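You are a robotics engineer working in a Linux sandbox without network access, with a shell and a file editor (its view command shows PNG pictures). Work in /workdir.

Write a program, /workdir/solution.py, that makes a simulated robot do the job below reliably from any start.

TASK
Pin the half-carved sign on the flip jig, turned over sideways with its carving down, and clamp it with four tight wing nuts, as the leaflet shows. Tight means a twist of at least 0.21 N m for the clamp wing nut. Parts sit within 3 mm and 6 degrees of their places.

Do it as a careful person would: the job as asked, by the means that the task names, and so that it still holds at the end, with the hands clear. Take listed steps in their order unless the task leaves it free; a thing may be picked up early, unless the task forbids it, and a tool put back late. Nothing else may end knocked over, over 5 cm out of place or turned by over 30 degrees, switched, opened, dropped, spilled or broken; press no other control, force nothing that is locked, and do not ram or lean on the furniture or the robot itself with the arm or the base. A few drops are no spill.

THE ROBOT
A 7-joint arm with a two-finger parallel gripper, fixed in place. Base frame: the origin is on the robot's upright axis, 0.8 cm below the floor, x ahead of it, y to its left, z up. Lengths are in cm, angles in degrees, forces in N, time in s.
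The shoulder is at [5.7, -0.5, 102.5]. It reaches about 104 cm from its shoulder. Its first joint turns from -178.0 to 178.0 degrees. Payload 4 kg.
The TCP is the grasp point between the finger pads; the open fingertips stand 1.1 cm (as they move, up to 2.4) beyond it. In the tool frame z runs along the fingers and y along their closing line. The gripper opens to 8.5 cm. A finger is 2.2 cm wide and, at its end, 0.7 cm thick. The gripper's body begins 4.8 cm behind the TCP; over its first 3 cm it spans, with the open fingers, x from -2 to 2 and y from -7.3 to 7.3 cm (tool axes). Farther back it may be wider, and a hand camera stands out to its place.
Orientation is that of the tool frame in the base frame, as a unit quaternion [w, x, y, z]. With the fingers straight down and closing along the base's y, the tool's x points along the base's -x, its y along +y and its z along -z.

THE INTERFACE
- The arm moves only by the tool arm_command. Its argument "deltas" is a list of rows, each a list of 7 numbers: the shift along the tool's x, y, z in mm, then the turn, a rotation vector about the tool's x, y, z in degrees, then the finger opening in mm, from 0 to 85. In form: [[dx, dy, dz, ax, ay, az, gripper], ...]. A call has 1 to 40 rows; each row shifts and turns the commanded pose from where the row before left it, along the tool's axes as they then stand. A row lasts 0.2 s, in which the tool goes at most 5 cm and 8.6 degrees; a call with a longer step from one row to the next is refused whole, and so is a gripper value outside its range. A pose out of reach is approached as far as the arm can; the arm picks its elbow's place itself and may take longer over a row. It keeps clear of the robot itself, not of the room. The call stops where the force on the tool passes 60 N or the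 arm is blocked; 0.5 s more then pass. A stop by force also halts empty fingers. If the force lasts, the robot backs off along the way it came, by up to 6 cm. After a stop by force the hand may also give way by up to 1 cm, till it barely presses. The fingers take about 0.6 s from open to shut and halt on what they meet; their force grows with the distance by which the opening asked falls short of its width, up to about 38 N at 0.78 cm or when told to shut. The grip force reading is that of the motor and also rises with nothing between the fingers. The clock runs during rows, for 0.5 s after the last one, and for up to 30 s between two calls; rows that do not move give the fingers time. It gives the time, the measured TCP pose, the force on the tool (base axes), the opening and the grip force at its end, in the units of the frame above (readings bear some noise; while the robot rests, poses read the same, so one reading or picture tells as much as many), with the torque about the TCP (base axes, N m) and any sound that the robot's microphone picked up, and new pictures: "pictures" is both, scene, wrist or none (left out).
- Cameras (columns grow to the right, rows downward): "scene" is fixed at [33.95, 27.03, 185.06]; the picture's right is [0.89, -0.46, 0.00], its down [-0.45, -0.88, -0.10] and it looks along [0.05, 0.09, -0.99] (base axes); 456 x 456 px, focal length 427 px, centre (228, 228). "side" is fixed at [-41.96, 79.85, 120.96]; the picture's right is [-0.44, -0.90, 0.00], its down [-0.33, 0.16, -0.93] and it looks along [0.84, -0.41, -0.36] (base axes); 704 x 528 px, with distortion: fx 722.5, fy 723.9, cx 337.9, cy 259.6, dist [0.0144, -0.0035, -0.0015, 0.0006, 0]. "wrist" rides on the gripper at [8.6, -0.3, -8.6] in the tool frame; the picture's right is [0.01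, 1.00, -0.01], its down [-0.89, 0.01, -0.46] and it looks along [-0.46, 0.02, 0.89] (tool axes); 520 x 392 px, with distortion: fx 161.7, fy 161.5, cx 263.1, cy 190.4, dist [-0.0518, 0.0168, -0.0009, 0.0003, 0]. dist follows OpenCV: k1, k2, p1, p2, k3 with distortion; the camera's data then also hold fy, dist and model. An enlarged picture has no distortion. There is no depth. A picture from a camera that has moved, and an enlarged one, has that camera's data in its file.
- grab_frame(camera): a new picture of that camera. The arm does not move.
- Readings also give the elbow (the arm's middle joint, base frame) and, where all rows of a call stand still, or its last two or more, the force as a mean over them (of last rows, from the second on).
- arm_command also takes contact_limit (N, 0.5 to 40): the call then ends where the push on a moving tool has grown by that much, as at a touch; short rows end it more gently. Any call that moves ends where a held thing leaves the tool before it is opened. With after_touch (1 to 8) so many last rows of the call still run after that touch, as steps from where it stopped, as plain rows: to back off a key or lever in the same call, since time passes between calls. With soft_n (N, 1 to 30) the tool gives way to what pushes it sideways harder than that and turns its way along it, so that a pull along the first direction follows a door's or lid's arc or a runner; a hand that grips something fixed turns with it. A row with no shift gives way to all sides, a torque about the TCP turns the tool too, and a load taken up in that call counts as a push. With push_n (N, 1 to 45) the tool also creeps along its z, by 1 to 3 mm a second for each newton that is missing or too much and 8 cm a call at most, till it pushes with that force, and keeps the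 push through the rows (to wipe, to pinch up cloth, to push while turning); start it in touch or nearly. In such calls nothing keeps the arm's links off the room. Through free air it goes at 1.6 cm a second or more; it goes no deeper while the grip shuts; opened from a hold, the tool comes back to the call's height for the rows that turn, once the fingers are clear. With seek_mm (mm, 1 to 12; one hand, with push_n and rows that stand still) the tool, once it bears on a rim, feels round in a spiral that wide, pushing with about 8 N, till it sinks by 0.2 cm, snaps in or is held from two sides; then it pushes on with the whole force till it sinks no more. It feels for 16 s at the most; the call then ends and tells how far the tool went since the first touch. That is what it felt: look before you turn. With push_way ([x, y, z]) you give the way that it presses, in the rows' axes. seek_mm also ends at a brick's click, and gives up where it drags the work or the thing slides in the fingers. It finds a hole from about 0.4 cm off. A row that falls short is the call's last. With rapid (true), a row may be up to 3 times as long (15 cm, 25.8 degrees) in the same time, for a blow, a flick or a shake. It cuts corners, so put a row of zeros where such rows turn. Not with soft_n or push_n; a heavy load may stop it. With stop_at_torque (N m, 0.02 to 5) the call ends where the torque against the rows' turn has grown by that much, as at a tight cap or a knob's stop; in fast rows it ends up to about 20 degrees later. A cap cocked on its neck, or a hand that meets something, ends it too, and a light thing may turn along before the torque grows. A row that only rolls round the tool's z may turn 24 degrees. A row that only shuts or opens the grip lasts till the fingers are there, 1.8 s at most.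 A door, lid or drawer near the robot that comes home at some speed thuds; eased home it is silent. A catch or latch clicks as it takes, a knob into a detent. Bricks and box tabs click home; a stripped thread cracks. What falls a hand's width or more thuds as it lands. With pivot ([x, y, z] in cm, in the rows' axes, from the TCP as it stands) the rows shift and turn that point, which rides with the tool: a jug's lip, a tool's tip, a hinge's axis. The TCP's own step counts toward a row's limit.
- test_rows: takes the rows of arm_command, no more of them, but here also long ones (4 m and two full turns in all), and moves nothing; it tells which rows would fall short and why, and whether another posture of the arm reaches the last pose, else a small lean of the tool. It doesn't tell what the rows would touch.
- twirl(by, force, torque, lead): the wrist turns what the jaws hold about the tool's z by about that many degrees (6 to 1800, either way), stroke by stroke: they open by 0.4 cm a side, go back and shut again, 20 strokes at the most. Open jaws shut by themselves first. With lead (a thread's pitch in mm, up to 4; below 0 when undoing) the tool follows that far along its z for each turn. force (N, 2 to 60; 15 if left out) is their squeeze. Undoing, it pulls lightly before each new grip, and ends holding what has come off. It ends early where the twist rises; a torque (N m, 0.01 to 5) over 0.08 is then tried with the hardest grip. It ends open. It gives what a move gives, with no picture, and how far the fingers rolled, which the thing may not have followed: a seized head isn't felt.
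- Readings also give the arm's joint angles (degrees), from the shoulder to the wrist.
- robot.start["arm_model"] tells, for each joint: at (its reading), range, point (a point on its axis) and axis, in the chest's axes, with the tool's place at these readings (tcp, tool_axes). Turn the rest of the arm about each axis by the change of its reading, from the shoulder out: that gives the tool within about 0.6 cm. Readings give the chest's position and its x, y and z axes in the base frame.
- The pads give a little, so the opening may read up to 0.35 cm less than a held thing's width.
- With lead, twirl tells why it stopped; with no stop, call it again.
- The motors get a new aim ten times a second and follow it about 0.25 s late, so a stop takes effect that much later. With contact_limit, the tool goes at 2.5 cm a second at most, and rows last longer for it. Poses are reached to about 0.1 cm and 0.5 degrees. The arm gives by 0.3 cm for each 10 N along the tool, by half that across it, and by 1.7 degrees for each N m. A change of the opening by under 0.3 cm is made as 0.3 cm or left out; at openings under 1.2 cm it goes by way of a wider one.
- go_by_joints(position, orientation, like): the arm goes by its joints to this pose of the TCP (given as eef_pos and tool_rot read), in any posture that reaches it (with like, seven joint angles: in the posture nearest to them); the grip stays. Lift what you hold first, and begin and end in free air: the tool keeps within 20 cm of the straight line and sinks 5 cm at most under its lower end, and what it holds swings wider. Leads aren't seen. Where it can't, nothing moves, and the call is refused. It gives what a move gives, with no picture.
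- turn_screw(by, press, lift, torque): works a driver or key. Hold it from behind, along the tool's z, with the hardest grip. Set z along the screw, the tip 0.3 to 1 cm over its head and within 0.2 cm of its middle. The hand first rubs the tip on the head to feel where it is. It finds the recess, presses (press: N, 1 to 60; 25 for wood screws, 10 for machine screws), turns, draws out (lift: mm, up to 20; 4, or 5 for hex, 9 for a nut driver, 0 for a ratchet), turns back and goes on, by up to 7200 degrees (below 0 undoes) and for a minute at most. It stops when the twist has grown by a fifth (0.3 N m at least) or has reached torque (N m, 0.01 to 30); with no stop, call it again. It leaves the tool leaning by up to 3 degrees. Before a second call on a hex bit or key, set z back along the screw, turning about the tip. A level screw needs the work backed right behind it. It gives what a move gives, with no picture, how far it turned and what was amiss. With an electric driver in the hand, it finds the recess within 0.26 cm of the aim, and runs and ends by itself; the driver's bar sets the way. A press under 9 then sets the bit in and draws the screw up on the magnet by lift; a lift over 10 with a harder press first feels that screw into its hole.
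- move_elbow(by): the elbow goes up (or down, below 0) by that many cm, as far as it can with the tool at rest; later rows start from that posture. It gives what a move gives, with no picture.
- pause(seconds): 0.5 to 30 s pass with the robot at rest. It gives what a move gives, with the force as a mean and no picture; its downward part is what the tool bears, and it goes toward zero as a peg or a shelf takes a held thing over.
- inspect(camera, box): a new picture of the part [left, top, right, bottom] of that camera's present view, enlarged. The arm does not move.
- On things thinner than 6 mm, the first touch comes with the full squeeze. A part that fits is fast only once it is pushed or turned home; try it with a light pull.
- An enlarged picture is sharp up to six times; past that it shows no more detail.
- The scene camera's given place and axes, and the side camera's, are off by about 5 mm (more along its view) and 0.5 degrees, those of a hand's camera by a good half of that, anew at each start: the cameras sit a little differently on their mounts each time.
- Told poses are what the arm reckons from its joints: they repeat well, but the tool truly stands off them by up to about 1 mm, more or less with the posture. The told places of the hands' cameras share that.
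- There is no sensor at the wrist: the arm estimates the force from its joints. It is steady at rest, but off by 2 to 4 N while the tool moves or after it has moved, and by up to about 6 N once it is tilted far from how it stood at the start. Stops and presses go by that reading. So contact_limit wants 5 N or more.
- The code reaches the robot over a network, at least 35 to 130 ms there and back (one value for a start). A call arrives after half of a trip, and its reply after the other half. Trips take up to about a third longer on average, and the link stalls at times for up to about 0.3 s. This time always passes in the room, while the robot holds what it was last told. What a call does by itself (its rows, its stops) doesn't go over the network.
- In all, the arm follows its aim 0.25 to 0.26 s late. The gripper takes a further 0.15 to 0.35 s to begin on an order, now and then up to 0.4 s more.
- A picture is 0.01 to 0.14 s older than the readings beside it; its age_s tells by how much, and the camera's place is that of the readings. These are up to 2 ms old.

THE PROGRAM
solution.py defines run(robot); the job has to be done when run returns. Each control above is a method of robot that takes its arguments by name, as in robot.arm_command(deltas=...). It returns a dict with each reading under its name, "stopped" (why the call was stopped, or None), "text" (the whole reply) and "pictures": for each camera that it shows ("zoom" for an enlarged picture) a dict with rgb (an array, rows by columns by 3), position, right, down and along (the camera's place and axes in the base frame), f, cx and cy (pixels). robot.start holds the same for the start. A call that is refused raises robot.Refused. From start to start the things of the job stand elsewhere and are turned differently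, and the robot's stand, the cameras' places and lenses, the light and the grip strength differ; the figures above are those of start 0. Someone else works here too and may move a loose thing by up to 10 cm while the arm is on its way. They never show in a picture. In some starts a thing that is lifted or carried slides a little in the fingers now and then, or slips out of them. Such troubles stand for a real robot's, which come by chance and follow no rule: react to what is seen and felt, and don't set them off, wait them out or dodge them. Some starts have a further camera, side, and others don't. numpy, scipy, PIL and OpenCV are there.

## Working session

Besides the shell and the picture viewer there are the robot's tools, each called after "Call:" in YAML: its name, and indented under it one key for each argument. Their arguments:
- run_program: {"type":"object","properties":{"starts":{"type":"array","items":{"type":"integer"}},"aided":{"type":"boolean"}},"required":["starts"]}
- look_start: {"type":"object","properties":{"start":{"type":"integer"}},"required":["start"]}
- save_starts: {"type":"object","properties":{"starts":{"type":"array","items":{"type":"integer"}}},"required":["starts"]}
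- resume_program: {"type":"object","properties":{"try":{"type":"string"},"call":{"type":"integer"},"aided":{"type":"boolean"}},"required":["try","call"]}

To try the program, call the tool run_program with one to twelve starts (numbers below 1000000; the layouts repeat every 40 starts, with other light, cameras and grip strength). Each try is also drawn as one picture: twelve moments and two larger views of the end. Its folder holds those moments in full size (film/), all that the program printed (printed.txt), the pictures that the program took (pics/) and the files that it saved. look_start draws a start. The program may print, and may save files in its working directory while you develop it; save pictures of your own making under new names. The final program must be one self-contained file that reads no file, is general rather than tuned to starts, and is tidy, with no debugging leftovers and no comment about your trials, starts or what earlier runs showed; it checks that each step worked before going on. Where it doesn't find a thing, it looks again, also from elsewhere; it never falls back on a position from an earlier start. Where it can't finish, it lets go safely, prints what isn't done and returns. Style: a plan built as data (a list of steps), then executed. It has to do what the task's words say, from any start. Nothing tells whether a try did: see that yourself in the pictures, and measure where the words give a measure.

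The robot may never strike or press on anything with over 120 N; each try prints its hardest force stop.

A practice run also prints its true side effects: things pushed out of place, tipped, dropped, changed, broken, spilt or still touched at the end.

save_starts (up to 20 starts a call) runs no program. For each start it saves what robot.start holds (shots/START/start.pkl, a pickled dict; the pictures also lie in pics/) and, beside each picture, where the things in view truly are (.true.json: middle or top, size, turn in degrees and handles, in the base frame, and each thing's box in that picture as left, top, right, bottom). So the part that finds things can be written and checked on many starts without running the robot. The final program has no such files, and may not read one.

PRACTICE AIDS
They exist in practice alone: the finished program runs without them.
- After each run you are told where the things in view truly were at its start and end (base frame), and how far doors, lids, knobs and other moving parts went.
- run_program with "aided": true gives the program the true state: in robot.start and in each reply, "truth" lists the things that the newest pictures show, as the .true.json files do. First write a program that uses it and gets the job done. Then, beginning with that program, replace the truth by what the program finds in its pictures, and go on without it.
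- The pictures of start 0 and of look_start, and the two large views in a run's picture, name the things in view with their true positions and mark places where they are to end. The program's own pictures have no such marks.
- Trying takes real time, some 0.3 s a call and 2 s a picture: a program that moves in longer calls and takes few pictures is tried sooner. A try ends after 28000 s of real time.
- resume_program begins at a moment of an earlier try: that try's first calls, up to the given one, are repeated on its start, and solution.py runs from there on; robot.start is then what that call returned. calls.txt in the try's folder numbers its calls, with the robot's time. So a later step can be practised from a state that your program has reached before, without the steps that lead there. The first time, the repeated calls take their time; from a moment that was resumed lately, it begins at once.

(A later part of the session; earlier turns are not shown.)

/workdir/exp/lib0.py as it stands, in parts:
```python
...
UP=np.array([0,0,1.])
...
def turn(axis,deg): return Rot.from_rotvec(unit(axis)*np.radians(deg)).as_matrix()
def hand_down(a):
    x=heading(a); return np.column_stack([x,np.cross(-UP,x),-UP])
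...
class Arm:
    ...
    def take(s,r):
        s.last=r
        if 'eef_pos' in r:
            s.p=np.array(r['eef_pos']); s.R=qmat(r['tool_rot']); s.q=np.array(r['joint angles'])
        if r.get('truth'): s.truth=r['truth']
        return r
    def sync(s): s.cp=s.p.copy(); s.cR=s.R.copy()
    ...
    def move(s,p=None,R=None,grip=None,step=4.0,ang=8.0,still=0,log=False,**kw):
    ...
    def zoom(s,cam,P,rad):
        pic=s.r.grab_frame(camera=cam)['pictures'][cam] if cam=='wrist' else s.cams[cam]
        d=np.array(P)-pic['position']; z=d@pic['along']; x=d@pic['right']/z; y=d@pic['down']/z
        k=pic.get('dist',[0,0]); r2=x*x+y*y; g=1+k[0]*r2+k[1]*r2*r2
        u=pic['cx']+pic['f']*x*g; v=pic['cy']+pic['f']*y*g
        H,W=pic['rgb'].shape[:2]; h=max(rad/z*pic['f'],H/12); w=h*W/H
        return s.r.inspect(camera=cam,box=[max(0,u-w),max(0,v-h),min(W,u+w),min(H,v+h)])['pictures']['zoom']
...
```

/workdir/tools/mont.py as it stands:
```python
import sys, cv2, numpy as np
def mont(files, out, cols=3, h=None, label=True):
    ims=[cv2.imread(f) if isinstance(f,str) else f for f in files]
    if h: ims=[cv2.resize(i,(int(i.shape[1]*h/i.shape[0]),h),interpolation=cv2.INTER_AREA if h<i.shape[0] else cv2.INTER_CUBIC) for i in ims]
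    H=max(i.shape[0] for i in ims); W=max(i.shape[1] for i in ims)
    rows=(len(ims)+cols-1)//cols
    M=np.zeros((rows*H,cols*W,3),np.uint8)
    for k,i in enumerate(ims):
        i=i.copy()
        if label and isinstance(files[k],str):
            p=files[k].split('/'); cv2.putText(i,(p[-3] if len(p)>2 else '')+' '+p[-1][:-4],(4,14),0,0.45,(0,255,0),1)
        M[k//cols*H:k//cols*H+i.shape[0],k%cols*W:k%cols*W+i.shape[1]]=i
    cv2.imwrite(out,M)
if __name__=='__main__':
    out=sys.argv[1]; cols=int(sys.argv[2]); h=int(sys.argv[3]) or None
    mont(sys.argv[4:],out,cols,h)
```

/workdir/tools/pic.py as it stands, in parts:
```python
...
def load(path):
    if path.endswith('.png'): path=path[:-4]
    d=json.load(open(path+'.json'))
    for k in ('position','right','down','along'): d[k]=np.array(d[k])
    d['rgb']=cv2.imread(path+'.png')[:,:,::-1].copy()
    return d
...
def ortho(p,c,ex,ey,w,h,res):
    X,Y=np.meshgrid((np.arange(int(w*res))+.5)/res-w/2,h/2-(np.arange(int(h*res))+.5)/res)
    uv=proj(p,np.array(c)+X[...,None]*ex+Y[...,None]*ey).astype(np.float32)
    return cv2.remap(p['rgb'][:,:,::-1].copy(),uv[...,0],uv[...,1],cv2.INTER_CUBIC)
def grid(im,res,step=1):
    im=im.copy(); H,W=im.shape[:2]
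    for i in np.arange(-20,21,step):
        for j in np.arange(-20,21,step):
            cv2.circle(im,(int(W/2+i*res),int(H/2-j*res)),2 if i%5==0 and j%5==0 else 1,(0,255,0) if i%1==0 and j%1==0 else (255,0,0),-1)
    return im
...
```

Call:
run_program:
  starts: [1]
  aided: true

```text
start 1: the program ran to its end; ended at 301 s after 81 calls; force stops 0; side effects: flip nut1 is still touched; picture: runs/006_start1/film.png
truly, at the start (base frame, cm): flip jig middle [38.2, 37.7, 78.8], turned -49.0 degrees; half-carved sign middle [21.7, 57.2, 80.7], turned -86.0 degrees; dowel pin middle [48.0, 16.3, 77.1], turned 22.0 degrees; dowel pin middle [53.9, 9.0, 77.1], turned 125.0 degrees; toe clamp middle [54.4, 25.6, 77.2], turned 155.0 degrees; toe clamp middle [62.6, 3.5, 75.5], turned 51.0 degrees; toe clamp middle [65.9, 31.3, 77.2], turned 142.0 degrees; toe clamp middle [64.6, 18.3, 77.2], turned 58.0 degrees; clamp wing nut middle [44.1, 17.8, 76.9], turned 55.0 degrees; clamp wing nut middle [57.5, 17.0, 76.9], turned 2.0 degrees; clamp wing nut middle [50.4, 9.4, 76.9], turned 149.0 degrees; clamp wing nut middle [72.3, 7.3, 75.1], turned 4.0 degrees; clamp board middle [59.5, 19.5, 75.3], turned -51.0 degrees; batten board middle [21.8, 59.8, 77.3], turned -40.0 degrees; leaflet middle [68.2, 52.4, 87.7], turned -47.0 degrees
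truly, at the end (base frame, cm): flip jig middle [38.2, 37.7, 78.8], turned -49.0 degrees; half-carved sign middle [21.7, 57.2, 80.7], turned -86.0 degrees; dowel pin middle [32.8, 32.9, 81.9], turned 25.0 degrees; toe clamp middle [32.6, 27.6, 81.3], turned 132.0 degrees; toe clamp middle [62.6, 3.5, 75.5], turned 51.0 degrees; toe clamp middle [65.9, 31.3, 77.2], turned 142.0 degrees; toe clamp middle [64.6, 18.3, 77.2], turned 58.0 degrees; clamp wing nut middle [44.1, 17.8, 76.9], turned 55.0 degrees; clamp wing nut middle [33.0, 27.8, 83.0], turned -20.0 degrees; clamp wing nut middle [50.4, 9.4, 76.9], turned 149.0 degrees; clamp wing nut middle [72.3, 7.3, 75.1], turned 4.0 degrees; clamp board middle [59.5, 19.5, 75.3], turned -51.0 degrees; batten board middle [21.8, 59.8, 77.3], turned -40.0 degrees; leaflet middle [68.2, 52.4, 87.7], turned -47.0 degrees
 0, 'foot_top_z': [74.5, 83.2]}, {'name': 'toe clamp', 'centre': [32.6, 27.6, 81.3], 'size': [3.1, 6.9, 2.0], 'yaw': 132.0, 'tilt': 0, 'foot_top_z': [80.3, 82.3]}, {'name': 'clamp wing nut', 'centre': [32.9, 27.8, 83.8], 'size': [3.1, 2.5, 1.3], 'yaw': -49.0, 'tilt': 0, 'foot_top_z': [83.1, 84.4]}]
{'stopped': None, 'clock': 164.3, 'eef_pos': [32.97, 27.8, 85.58], 'ft_force': [-0.6, -0.6, 0.1], 'mean force': [-0.67, -0.49, 0.05], 'ft_torque': [0.07, -0.17, -0.1], 'width': 4.53, 'finger_force': 0.1, 'joint angles': [90.5, 42.0, 70.1, 115.2, -48.1, 59.1, -175.4], 'fingers rolled': 760.0, 'strokes': 5}  59.42369747161865
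[{'name': 'flip jig', 'centre': [38.2, 37.7, 78.8], 'size': [20.9, 29.3, 8.7], 'yaw': -49.0, 'tilt': 0, 'foot_top_z': [74.5, 83.2]}, {'name': 'toe clamp', 'centre': [32.6, 27.6, 81.3], 'size': [3.1, 6.9, 2.0], 'yaw': 132.0, 'tilt': 0, 'foot_top_z': [80.3, 82.3]}, {'name': 'clamp wing nut', 'centre': [33.0, 27.8, 83.5], 'size': [3.1, 2.5, 1.3], 'yaw': -90.0, 'tilt': 0, 'foot_top_z': [82.8, 84.2]}]
{'stopped': None, 'clock': 226.4, 'eef_pos': [32.94, 27.8, 85.35], 'ft_force': [-0.2, -0.3, 1.0], 'mean force': [-0.31, -0.18, 1.13], 'ft_torque': [-0.02, -0.08, -0.12], 'width': 4.53, 'finger_force': 0.0, 'joint angles': [90.1, 41.5, 69.2, 115.8, -48.4, 57.9, -175.4], 'fingers rolled': 720.0, 'strokes': 5}  56.94229507446289
[{'name': 'flip jig', 'centre': [38.2, 37.7, 78.8], 'size': [20.9, 29.3, 8.7], 'yaw': -49.0, 'tilt': 0, 'foot_top_z': [74.5, 83.2]}, {'name': 'toe clamp', 'centre': [32.6, 27.6, 81.3], 'size': [3.1, 6.9, 2.0], 'yaw': 132.0, 'tilt': 0, 'foot_top_z': [80.3, 82.3]}, {'name': 'clamp wing nut', 'centre': [33.0, 27.8, 83.2], 'size': [3.1, 2.5, 1.3], 'yaw': -92.0, 'tilt': 0, 'foot_top_z': [82.6, 83.9]}]
{'stopped': 'the grip shut on nothing', 'clock': 299.9, 'eef_pos': [32.97, 27.76, 85.16], 'ft_force': [1.7, 0.6, 0.3], 'mean force': [1.64, 0.77, 0.68], 'ft_torque': [-0.13, 0.55, -0.08], 'width': 1.36, 'finger_force': 43.3, 'joint angles': [65.0, 27.3, 27.3, 115.2, -20.0, 41.5, -66.5], 'fingers rolled': 630.0, 'strokes': 5}  70.03186559677124
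[{'name': 'flip jig', 'centre': [38.2, 37.7, 78.8], 'size': [20.9, 29.3, 8.7], 'yaw': -49.0, 'tilt': 0, 'foot_top_z': [74.5, 83.2]}, {'name': 'toe clamp', 'centre': [32.6, 27.6, 81.3], 'size': [3.1, 6.9, 2.0], 'yaw': 132.0, 'tilt': 0, 'foot_top_z': [80.3, 82.3]}, {'name': 'clamp wing nut', 'centre': [33.0, 27.8, 83.0], 'size': [3.1, 2.5, 1.3], 'yaw': -20.0, 'tilt': 0, 'foot_top_z': [82.3, 83.7]}]
```

```bash
cd /workdir; sed -e "s/'size': \[[^]]*\], //g; s/'joint angles': \[[^]]*, \([-0-9.]*\)\]/j7 \1/g; s/'//g" runs/006_start1/printed.txt | head -19; python3 tools/mont.py view/a.png 4 330 runs/006_start1/pics/*zoom.png
```

```text
home {stopped: None, clock: 8.2, eef_pos: [48.0, 16.29, 94.17], ft_force: [-0.4, 0.8, 1.3], ft_torque: [-0.1, -0.09, 0.01], width: 8.53, finger_force: 0.0, j7 -5.1}
move err [ 0.04  -0.01  -0.004] [-0.295  0.134  0.29 ] F [-1.3, 0.3, 1.9] w 1.95 q [ 12.3  38.9 -13.2 104.2  13.7  38.3   7.3] stop None
{stopped: None, clock: 12.2, eef_pos: [48.04, 16.29, 79.85], ft_force: [-1.2, 0.3, 2.3], mean force: [-1.17, 0.3, 2.09], ft_torque: [0.05, -0.23, 0.13], width: 0.59, finger_force: 42.0, j7 7.3, "joints allow a turn about the tools z of": [250.0, -210.0]}
{stopped: None, clock: 14.0, eef_pos: [48.05, 16.34, 82.92], ft_force: [-0.2, -0.5, -1.0], ft_torque: [0.12, -0.11, -0.18], width: 0.59, finger_force: 42.0, j7 8.2, "joints allow a turn about the tools z of": [250.0, -210.0]}
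move err [ 0.202  0.021 -0.006] [-0.295  0.134  0.29 ] F [0.1, 0.8, 0.3] w 0.59 q [ 39.4  30.9 -16.2 105.4  12.   45.3 -21.2] stop None
move err [0.202 0.061 2.944] [-0.295  0.134  0.29 ] F [0.0, 0.5, 1.2] w 0.59 q [ 39.6  31.5 -16.  105.6  12.2  44.5 -21.4] stop stopped in row 4: the force on the tool changed by as much as was asked; the commanded pose now lies on the rows line, as far along as the tool got
{stopped: "stopped in row 4: the force on the tool changed by as much as was asked; the commanded pose now lies on the rows line, as far along as the tool got", clock: 19.7, eef_pos: [33.19, 33.23, 85.2], ft_force: [0.0, 0.5, 1.2], ft_torque: [-0.07, 0.0, 0.08], width: 0.59, finger_force: 41.1, j7 -21.4, "joints allow a turn about the tools z of": [220.0, -240.0], stopped in row 4: "the force on the tool changed by as much as was asked; the commanded pose now lies on the rows line, as far along as the tool got"}
{stopped: None, clock: 36.9, eef_pos: [32.67, 32.83, 84.62], ft_force: [3.8, 0.2, 6.4], mean force: [-0.04, 0.8, 8.33], ft_torque: [0.04, -0.26, -0.11], width: 0.59, finger_force: 42.0, j7 -22.6, "joints allow a turn about the tools z of": [230.0, -250.0], the tool went since the first touch: [-0.56, -0.39, -0.57]}
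[{name: flip jig, centre: [38.2, 37.7, 78.8], yaw: -49.0, tilt: 0, foot_top_z: [74.5, 83.2]}, {name: dowel pin, centre: [32.8, 32.9, 81.9], yaw: 25.0, tilt: 11, foot_top_z: [79.8, 84.0]}, {name: dowel pin, centre: [53.9, 9.0, 77.1], yaw: 125.0, tilt: 0, foot_top_z: [75.0, 79.2]}]
{stopped: None, clock: 48.7, eef_pos: [53.99, 25.7, 78.7], ft_force: [0.7, -1.0, 0.2], mean force: [0.87, -0.81, 0.46], ft_torque: [0.22, 0.05, -0.15], width: 3.16, finger_force: 42.7, j7 24.6, "joints allow a turn about the tools z of": [250.0, -180.0]}
move err [-0.391 -0.024 -0.46 ] [ 0.066 -0.832 -0.367] F [0.5, 0.0, 0.3] w 3.07 q [ 34.7  26.2 -15.4 112.5   9.6  43.3 -14.2] stop None
move err [-0.321 -0.024  3.7  ] [ 0.066 -0.832 -0.367] F [0.3, -0.2, 0.7] w 3.07 q [ 34.8  26.6 -15.2 112.6   9.7  42.8 -14.4] stop stopped in row 4: the force on the tool changed by as much as was asked; the commanded pose now lies on the rows line, as far along as the tool got
{stopped: "stopped in row 4: the force on the tool changed by as much as was asked; the commanded pose now lies on the rows line, as far along as the tool got", clock: 54.8, eef_pos: [32.59, 27.81, 85.9], ft_force: [0.3, -0.2, 0.7], ft_torque: [-0.13, 0.1, 0.05], width: 3.07, finger_force: 43.1, j7 -14.4, "joints allow a turn about the tools z of": [240.0, -250.0], stopped in row 4: "the force on the tool changed by as much as was asked; the commanded pose now lies on the rows line, as far along as the tool got"}
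{stopped: stopped in row 3: it sank and bears again, or is held from two sides; the commanded pose is now the measured one, clock: 59.7, eef_pos: [32.65, 27.6, 83.06], ft_force: [0.7, -1.4, 2.3], mean force: [-0.17, -0.06, 5.71], ft_torque: [-0.08, -0.17, 0.02], width: 3.07, finger_force: 42.4, j7 -15.1, "joints allow a turn about the tools z of": [240.0, -240.0], the tool went since the first touch: [0.05, -0.25, -2.87], stopped in row 3: it sank and bears again, or is held from two sides; the commanded pose is now the measured one}
[{name: flip jig, centre: [38.2, 37.7, 78.8], yaw: -49.0, tilt: 0, foot_top_z: [74.5, 83.2]}, {name: toe clamp, centre: [32.6, 27.6, 81.3], yaw: 132.0, tilt: 0, foot_top_z: [80.3, 82.3]}, {name: toe clamp, centre: [62.6, 3.5, 75.5], yaw: 51.0, tilt: 0, foot_top_z: [74.5, 76.5]}, {name: toe clamp, centre: [65.9, 31.3, 77.2], yaw: 142.0, tilt: 0, foot_top_z: [76.2, 78.3]}, {name: toe clamp, centre: [64.6, 18.3, 77.2], yaw: 58.0, tilt: 0, foot_top_z: [76.2, 78.3]}]
{stopped: None, clock: 70.0, eef_pos: [57.54, 17.01, 78.9], ft_force: [0.4, 0.7, -0.9], mean force: [0.4, 0.68, -0.93], ft_torque: [-0.1, 0.02, -0.07], width: 3.04, finger_force: 42.8, j7 58.6, "joints allow a turn about the tools z of": [290.0, -140.0]}
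move err [-0.031 -0.034  0.04 ] [-0.04   0.107  0.035] F [-0.2, 0.7, 0.9] w 3.04 q [ 37.7  25.3 -10.9 113.    6.9  42.2 -11.6] stop None
move err [-0.011 -0.024  1.5  ] [-0.04   0.107  0.035] F [-0.3, 0.2, 1.6] w 3.04 q [ 37.7  25.9 -10.7 113.3   7.1  41.3 -11.7] stop stopped in row 5: the force on the tool changed by as much as was asked; the commanded pose now lies on the rows line, as far along as the tool got
{stopped: "stopped in row 5: the force on the tool changed by as much as was asked; the commanded pose now lies on the rows line, as far along as the tool got", clock: 77.9, eef_pos: [32.9, 27.81, 85.9], ft_force: [-0.3, 0.2, 1.6], ft_torque: [-0.06, 0.03, 0.0], width: 3.04, finger_force: 43.0, j7 -11.7, "joints allow a turn about the tools z of": [240.0, -250.0], stopped in row 5: "the force on the tool changed by as much as was asked; the commanded pose now lies on the rows line, as far along as the tool got"}
```

View /workdir/view/a.png

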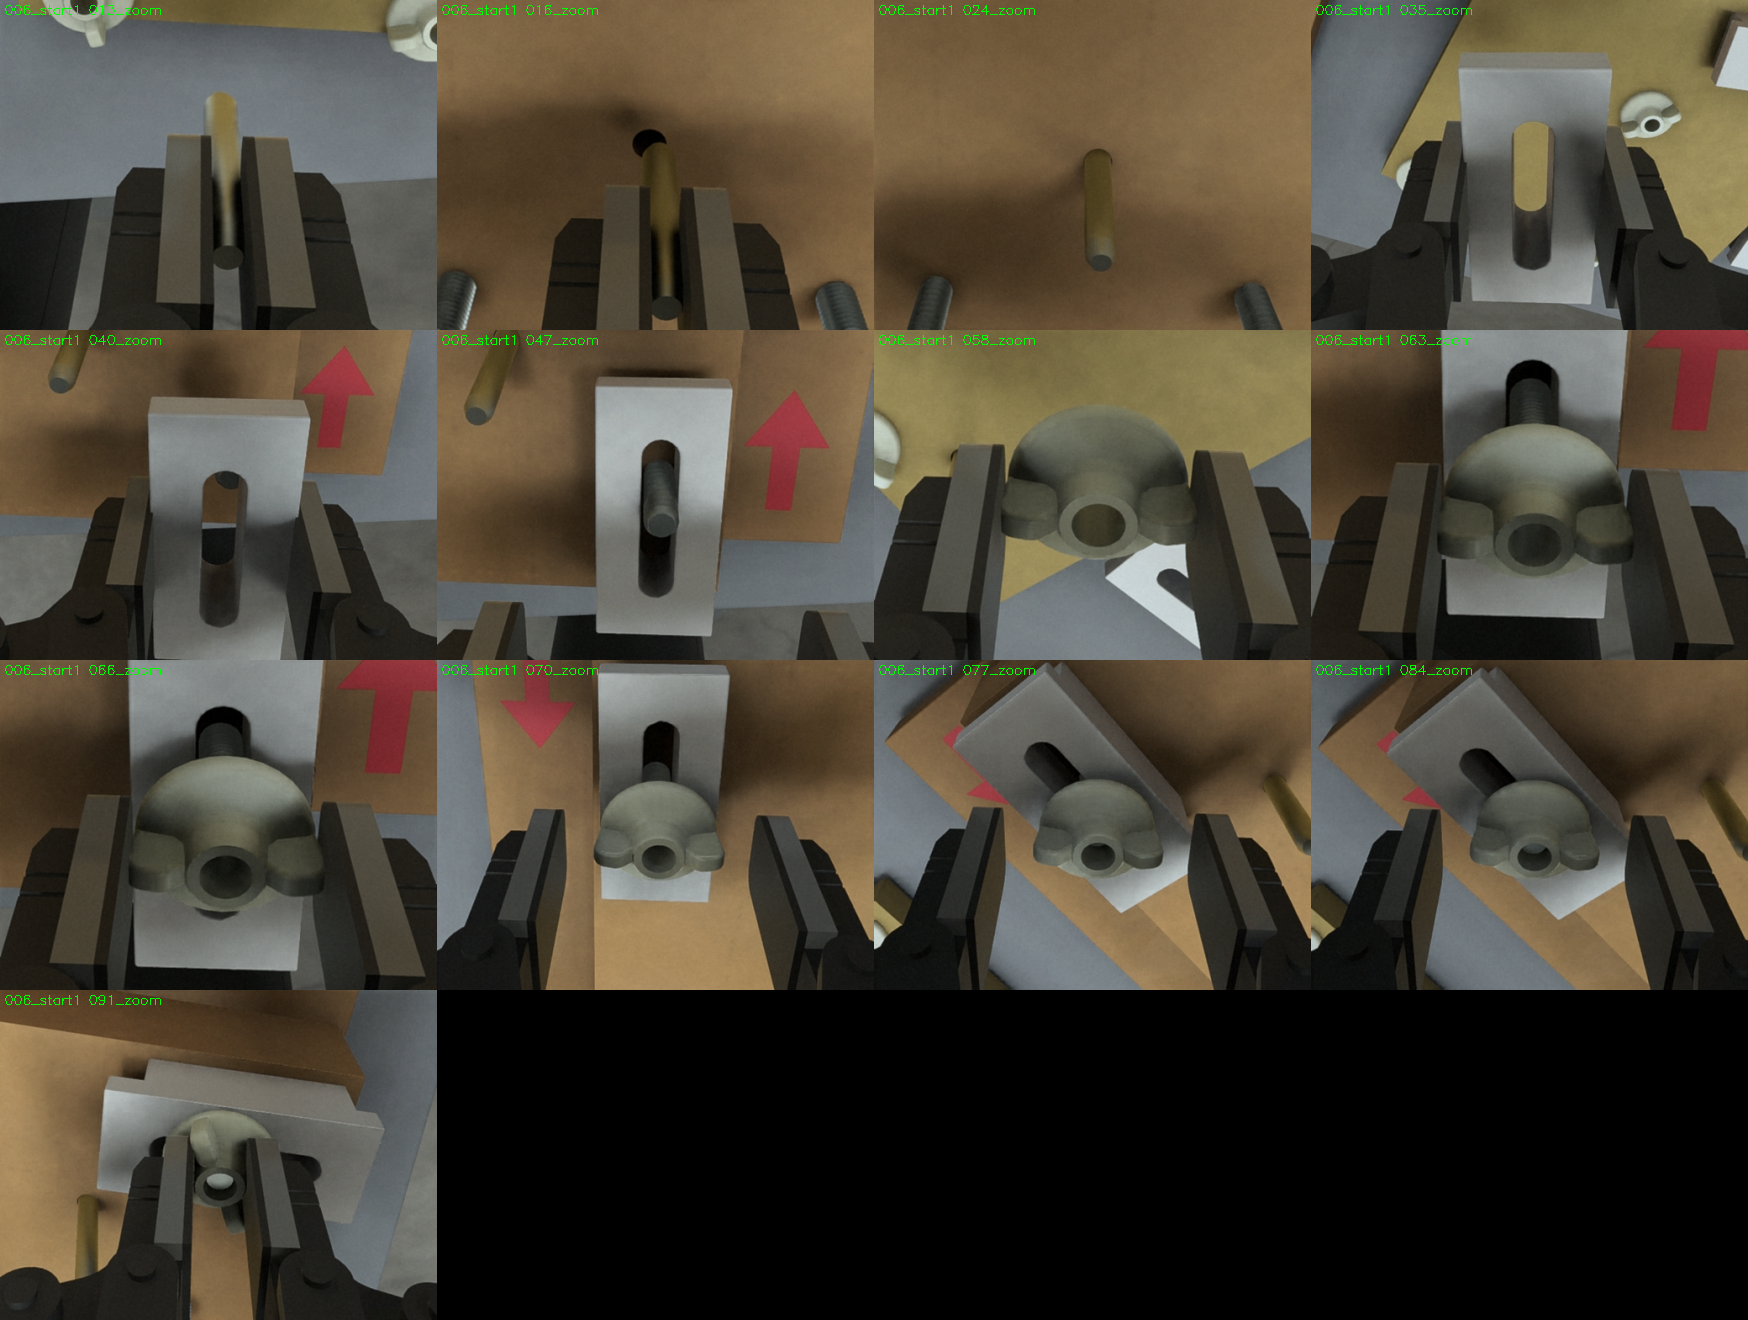

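```bash
cd /workdir; cat exp/lib0.py - > solution.py <<'E'
def gbj(a,p,R,like):
    q=Rot.from_matrix(R).as_quat(); c=a.last['clock']; q0=a.q.copy(); t=time.time()
    r=a.take(a.r.go_by_joints(position=list(map(float,p)),orientation=[q[3],q[0],q[1],q[2]],like=list(map(float,like)))); a.sync()
    print('gbj like',np.round(like),'got',a.q,'maxd',abs(a.q-q0).max(),'dt',round(r['clock']-c,1),round(time.time()-t,1),'err',a.p-p,r['stopped'])
def fk(q):
    R=np.eye(3); p=np.array([6,0,102.48])
    for i,(ax,l) in enumerate(zip([UP,[0,1,0],-UP,[0,1,0],-UP,[0,1,0],-UP],[0,0,42.08,0,31.43,0,30.95])):
        R=R@turn(ax,q[i]); p=p+R[:,2]*l
    return p,R@turn(UP,180)
def run(robot):
    print('begin',time.time())
    a=Arm(robot); a.cams=robot.start['pictures']
    gbj(a,[40,25,100],hand_down(36),[36,25,0,80,0,75,0])
    R=hand_down(50); p=np.array([45,35,95.])
    for i in range(4):
        a.sync(); a.move(p,R,log=True)
    for d in (.02,.02,.02,-.02,-.02,.05):
        p0=a.p.copy(); a.move(a.cp+[d,0,0]); print(d,a.p-p0,a.last['clock'])
    for k,kw in ((-6,{}),(12,{}),(-12,{}),(6,{})):
        c=a.last['clock']; t=time.time(); r=a.take(robot.arm_command(deltas=[[0,0,0,0,0,24*np.sign(k),85]]*abs(k),**kw)); print('roll',k*24,round(r['clock']-c,1),round(time.time()-t,1),a.q,a.p,r['ft_torque'])
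    a.sync(); a.move(grip=12)
    for q in ([60,40,0,130,0,-80,90],[60,40,0,130,0,-80,0],[10,70,-60,125,60,-70,0]):
        p,R=fk(q)
        gbj(a,p,R,q)
        if q[2]==0:
            q[0]=-30 ; R=turn(UP,0)@R
            for c in ('scene',):
                try: z=a.zoom(c,a.p-a.R[:,2]*5,11); z2=a.zoom(c,a.p-a.R[:,2]*18,22)
                except Exception as e: print(e); continue
                pickle.dump((z,z2,a.p,a.R),open(f'hand_{q[6]}.pkl','wb'))
    for i in range(3): a.move(a.cp+UP*(3 if i%2==0 else -3),log=True)
    print('end',time.time())
E
```

```text
(no output)
```

Call:
run_program:
  starts: [0,9]
  aided: true

```text
start 0: the program ran to its end; ended at 52 s after 26 calls; force stops 0; side effects: none; picture: runs/007_start0/film.png
truly, at the start (base frame, cm): flip jig middle [41.7, 48.5, 79.1], turned -49.0 degrees; half-carved sign middle [27.2, 75.4, 81.0], turned -62.0 degrees; dowel pin middle [48.6, 24.8, 77.4], turned 136.0 degrees; dowel pin middle [53.9, 17.1, 77.4], turned 160.0 degrees; toe clamp middle [47.7, 21.1, 77.6], turned -114.0 degrees; toe clamp middle [70.7, 23.8, 77.6], turned 114.0 degrees; toe clamp middle [77.5, 35.2, 75.8], turned -74.0 degrees; toe clamp middle [67.3, 27.9, 77.6], turned 82.0 degrees; clamp wing nut middle [53.4, 31.6, 77.2], turned 57.0 degrees; clamp wing nut middle [59.8, 28.9, 77.2], turned 58.0 degrees; clamp wing nut middle [61.0, 8.9, 75.5], turned -123.0 degrees; clamp wing nut middle [57.1, 22.5, 77.2], turned -155.0 degrees; clamp board middle [60.1, 27.2, 75.7], turned -55.0 degrees
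truly, at the end (base frame, cm): flip jig middle [41.7, 48.5, 79.1], turned -49.0 degrees; half-carved sign middle [27.2, 75.4, 81.0], turned -62.0 degrees; dowel pin middle [48.6, 24.8, 77.4], turned 136.0 degrees; dowel pin middle [53.9, 17.1, 77.4], turned 160.0 degrees; toe clamp middle [47.7, 21.1, 77.6], turned -114.0 degrees; toe clamp middle [70.7, 23.8, 77.6], turned 114.0 degrees; toe clamp middle [77.5, 35.2, 75.8], turned -74.0 degrees; toe clamp middle [67.3, 27.9, 77.6], turned 82.0 degrees; clamp wing nut middle [53.4, 31.6, 77.2], turned 57.0 degrees; clamp wing nut middle [59.8, 28.9, 77.2], turned 58.0 degrees; clamp wing nut middle [61.0, 8.9, 75.5], turned -123.0 degrees; clamp wing nut middle [57.1, 22.5, 77.2], turned -155.0 degrees; batten board middle [27.5, 73.8, 77.6], turned -44.0 degrees
begin 1799046896.7898211
gbj like [36 25  0 80  0 75  0] got [ 28.2  18.5 -10.6  93.3   3.5  68.5  -3.6] maxd 147.6 dt 8.2 3.8 err [-0.02  0.01  0.03] None
move err [ 0.06  0.   -0.09] [-0.215 -0.353 -0.055] F [0.2, -0.8, -0.2] w 8.53 q [ 34.3  34.6 -13.   77.5   8.1  69.1   1.9] stop None
move err [-0.04  0.02  0.06] [0.007 0.256 0.098] F [-0.2, -1.0, -0.9] w 8.53 q [ 34.1  34.1 -13.2  78.2   7.9  68.3   1.9] stop None
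move err [ 0.03 -0.02 -0.07] [0.007 0.256 0.098] F [0.1, -0.6, -0.9] w 8.53 q [ 34.1  34.2 -13.1  78.2   7.9  68.3   2. ] stop None
move err [-0.06 -0.01  0.07] [-0.215 -0.353  0.098] F [0.3, -1.2, -1.5] w 8.53 q [ 34.4  34.4 -13.   77.6   8.   69.2   1.8] stop None
0.02 [ 0.   -0.01 -0.03] 12.7
0.02 [ 0.1  -0.02 -0.01] 13.4
0.02 [-0.01  0.   -0.01] 14.2
-0.02 [0.   0.   0.01] 15.0
-0.02 [0. 0. 0.] 15.7
0.05 [0. 0. 0.] 16.5
roll -144 2.7 1.3 [  9.9  51.1 -69.   76.4  46.9  83.1 118.4] [45.03 35.   95.02] [-0.47, -0.08, -0.13]
roll 288 4.6 2.3 [ 78.   50.6  76.1  79.9 -48.7  85.9 -98.8] [45.03 35.   95.03] [0.02, 0.03, 0.06]
roll -288 4.7 2.4 [  8.3  56.9 -79.6  76.   55.2  89.3 113.2] [45.11 35.01 95.13] [-0.04, 0.05, -0.06]
roll 144 2.5 1.3 [ 56.5  34.8  25.4  78.4 -15.   70.4  20.1] [45.02 35.07 95.09] [-0.22, -0.1, 0.03]
gbj like [ 60  40   0 130   0 -80  90] got [ 60.3  39.7   0.6 130.    0.1 -79.4  89.3] maxd 149.8 dt 8.3 3.8 err [-0.008  0.055 -0.003] None
gbj like [ 60  40   0 130   0 -80   0] got [ 58.7  40.   -1.5 129.9   0.1 -80.    1.1] maxd 88.2 dt 5.3 2.4 err [0.012 0.035 0.007] None
gbj like [ 10  70 -60 125  60 -70   0] got [  49.3   49.2    0.1  125.1   46.5 -114.   -31.4] maxd 46.4 dt 3.3 1.4 err [ 0.03  -0.021  0.039] None
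move err [-0.01  0.01 -0.07] [0. 0. 0.] F [0.0, 2.2, -0.9] w 1.19 q [  44.9   44.7   -6.   125.3   47.  -107.8  -31.8] stop None
move err [-0.04  0.03  0.02] [ 0.007  0.181 -0.073] F [-1.3, 2.3, 0.9] w 1.19 q [  41.1   50.2  -11.4  124.7   50.4 -107.7  -25.2] stop None
move err [-0.07  0.01 -0.05] [-0.046  0.087  0.048] F [-0.2, 1.4, -1.8] w 1.19 q [  37.7   45.9  -16.   125.1   49.9 -102.6  -26.9] stop None
end 1799046923.2342064

start 9: the program ran to its end; ended at 52 s after 26 calls; force stops 0; side effects: none; picture: runs/007_start9/film.png
truly, at the start (base frame, cm): flip jig middle [26.3, 54.1, 77.8], turned -35.0 degrees; half-carved sign middle [6.5, 68.0, 79.7], turned -105.0 degrees; dowel pin middle [38.2, 34.5, 76.1], turned 179.0 degrees; dowel pin middle [45.7, 29.1, 76.1], turned 43.0 degrees; toe clamp middle [43.3, 47.5, 76.2], turned -37.0 degrees; toe clamp middle [60.1, 36.3, 75.6], turned -176.0 degrees; toe clamp middle [50.3, 52.3, 76.2], turned -9.0 degrees; toe clamp middle [62.7, 44.3, 76.2], turned -18.0 degrees; clamp wing nut middle [38.9, 30.3, 75.9], turned -13.0 degrees; clamp wing nut middle [48.1, 40.9, 75.9], turned 15.0 degrees; clamp wing nut middle [52.4, 29.7, 75.9], turned 158.0 degrees; clamp wing nut middle [52.9, 40.3, 75.9], turned -6.0 degrees; batten board middle [5.3, 67.8, 76.3], turned -16.0 degrees
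truly, at the end (base frame, cm): flip jig middle [26.3, 54.1, 77.8], turned -35.0 degrees; half-carved sign middle [6.5, 68.0, 79.7], turned -105.0 degrees; dowel pin middle [38.2, 34.5, 76.1], turned 179.0 degrees; dowel pin middle [45.7, 29.1, 76.1], turned 43.0 degrees; toe clamp middle [43.3, 47.5, 76.2], turned -37.0 degrees; toe clamp middle [60.1, 36.3, 75.6], turned -176.0 degrees; toe clamp middle [50.3, 52.3, 76.2], turned -9.0 degrees; toe clamp middle [62.7, 44.3, 76.2], turned -18.0 degrees; clamp wing nut middle [38.9, 30.3, 75.9], turned -13.0 degrees; clamp wing nut middle [48.1, 40.9, 75.9], turned 15.0 degrees; clamp wing nut middle [52.4, 29.7, 75.9], turned 158.0 degrees; clamp wing nut middle [52.9, 40.3, 75.9], turned -6.0 degrees
begin 1799046904.5051713
gbj like [36 25  0 80  0 75  0] got [ 28.5  18.5 -10.3  93.2   3.4  68.6  -3.4] maxd 103.30000000000001 dt 6.0 2.8 err [0.   0.01 0.03] None
move err [-0.03  0.05 -0.04] [-0.215 -0.353 -0.055] F [1.8, 0.3, 0.4] w 8.53 q [ 34.6  34.6 -12.7  77.5   7.9  69.1   2. ] stop None
move err [ 0.08 -0.09  0.02] [-0.145  0.311  0.098] F [1.7, -0.2, -0.2] w 8.53 q [ 34.2  34.1 -12.8  78.2   7.7  68.2   2.2] stop None
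move err [-0.02  0.    0.04] [-0.145  0.311  0.098] F [1.7, 0.1, -0.8] w 8.53 q [ 34.3  34.1 -12.8  78.2   7.7  68.2   2.1] stop None
move err [ 0.01 -0.01 -0.03] [ 0.249 -0.263  0.098] F [1.3, -0.4, 0.2] w 8.53 q [ 34.2  34.6 -12.9  77.5   7.5  69.1   2.4] stop None
0.02 [ 0.01 -0.01 -0.03] 10.8
0.02 [0.   0.   0.01] 11.7
0.02 [0. 0. 0.] 12.5
-0.02 [0. 0. 0.] 13.4
-0.02 [0. 0. 0.] 14.2
0.05 [0. 0. 0.] 15.1
roll -144 2.8 1.4 [  9.6  51.2 -69.1  76.6  46.9  82.8 118.3] [45.08 34.97 94.92] [-0.19, 0.08, 0.0]
roll 288 4.7 2.4 [ 78.   51.5  77.5  79.8 -50.2  86.9 -98. ] [45.07 34.99 94.94] [0.21, 0.11, 0.08]
roll -288 4.8 2.3 [  8.4  55.1 -76.4  76.4  52.6  86.9 114.4] [45.05 34.97 94.94] [-0.03, 0.04, -0.03]
roll 144 2.6 1.4 [ 58.7  35.5  29.8  78.8 -18.   70.7  22.3] [45.07 35.02 94.9 ] [0.02, 0.43, 0.02]
gbj like [ 60  40   0 130   0 -80  90] got [ 60.8  39.8   1.4 130.1   0.3 -79.9  89.3] maxd 150.5 dt 8.4 3.8 err [-0.008 -0.035  0.017] None
gbj like [ 60  40   0 130   0 -80   0] got [ 58.2  40.   -1.9 130.    0.5 -80.    1.2] maxd 88.1 dt 5.6 2.5 err [-0.038 -0.025 -0.003] None
gbj like [ 10  70 -60 125  60 -70   0] got [  49.4   49.3   -0.1  125.    46.6 -114.1  -31.4] maxd 46.1 dt 3.4 1.5 err [-0.03  -0.001  0.049] None
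move err [ 0.05  0.03 -0.04] [0. 0. 0.] F [2.5, -3.0, -0.4] w 1.16 q [  44.9   44.8   -6.1  125.1   47.1 -107.9  -31.9] stop None
move err [ 0.05  0.   -0.05] [-0.114  0.183 -0.126] F [2.2, -1.2, -0.3] w 1.16 q [  41.2   50.4  -11.2  124.6   50.5 -108.   -25.3] stop None
move err [ 0.02 -0.06 -0.03] [ 0.011 -0.039 -0.135] F [3.1, -3.6, 0.2] w 1.16 q [  37.7   46.1  -15.9  125.    50.  -102.8  -26.9] stop None
end 1799046930.7957873
```

```bash
cd /workdir; ls runs/007_start*/*.pkl; python3 - <<'E'
import sys,glob,cv2,numpy as np,pickle
sys.path.insert(0,'tools')
from mont import mont
from pic import *
ims=[]
for k in (90,0):
    z,z2,p,R=pickle.load(open(f'runs/007_start9/hand_{k}.pkl','rb'))
    ax=R[:,0] if k==90 else R[:,1]
    print(k,R.T@(z['position']-p))
    ims.append(grid(cv2.convertScaleAbs(ortho(z,p-R[:,2]*5,R[:,2],ax,20,24,32),alpha=2.2),32))
    ims.append(grid(cv2.convertScaleAbs(ortho(z2,p-R[:,2]*15,R[:,2],ax,44,30,20),alpha=1.3),20))
mont(ims,'view/a.png',2)
E
```

```text
runs/007_start0/hand_0.pkl
runs/007_start0/hand_90.pkl
runs/007_start9/hand_0.pkl
runs/007_start9/hand_90.pkl
90 [  5.52239594  77.59501708 -32.36572983]
0 [ 77.66        -5.89042991 -32.1806003 ]
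```

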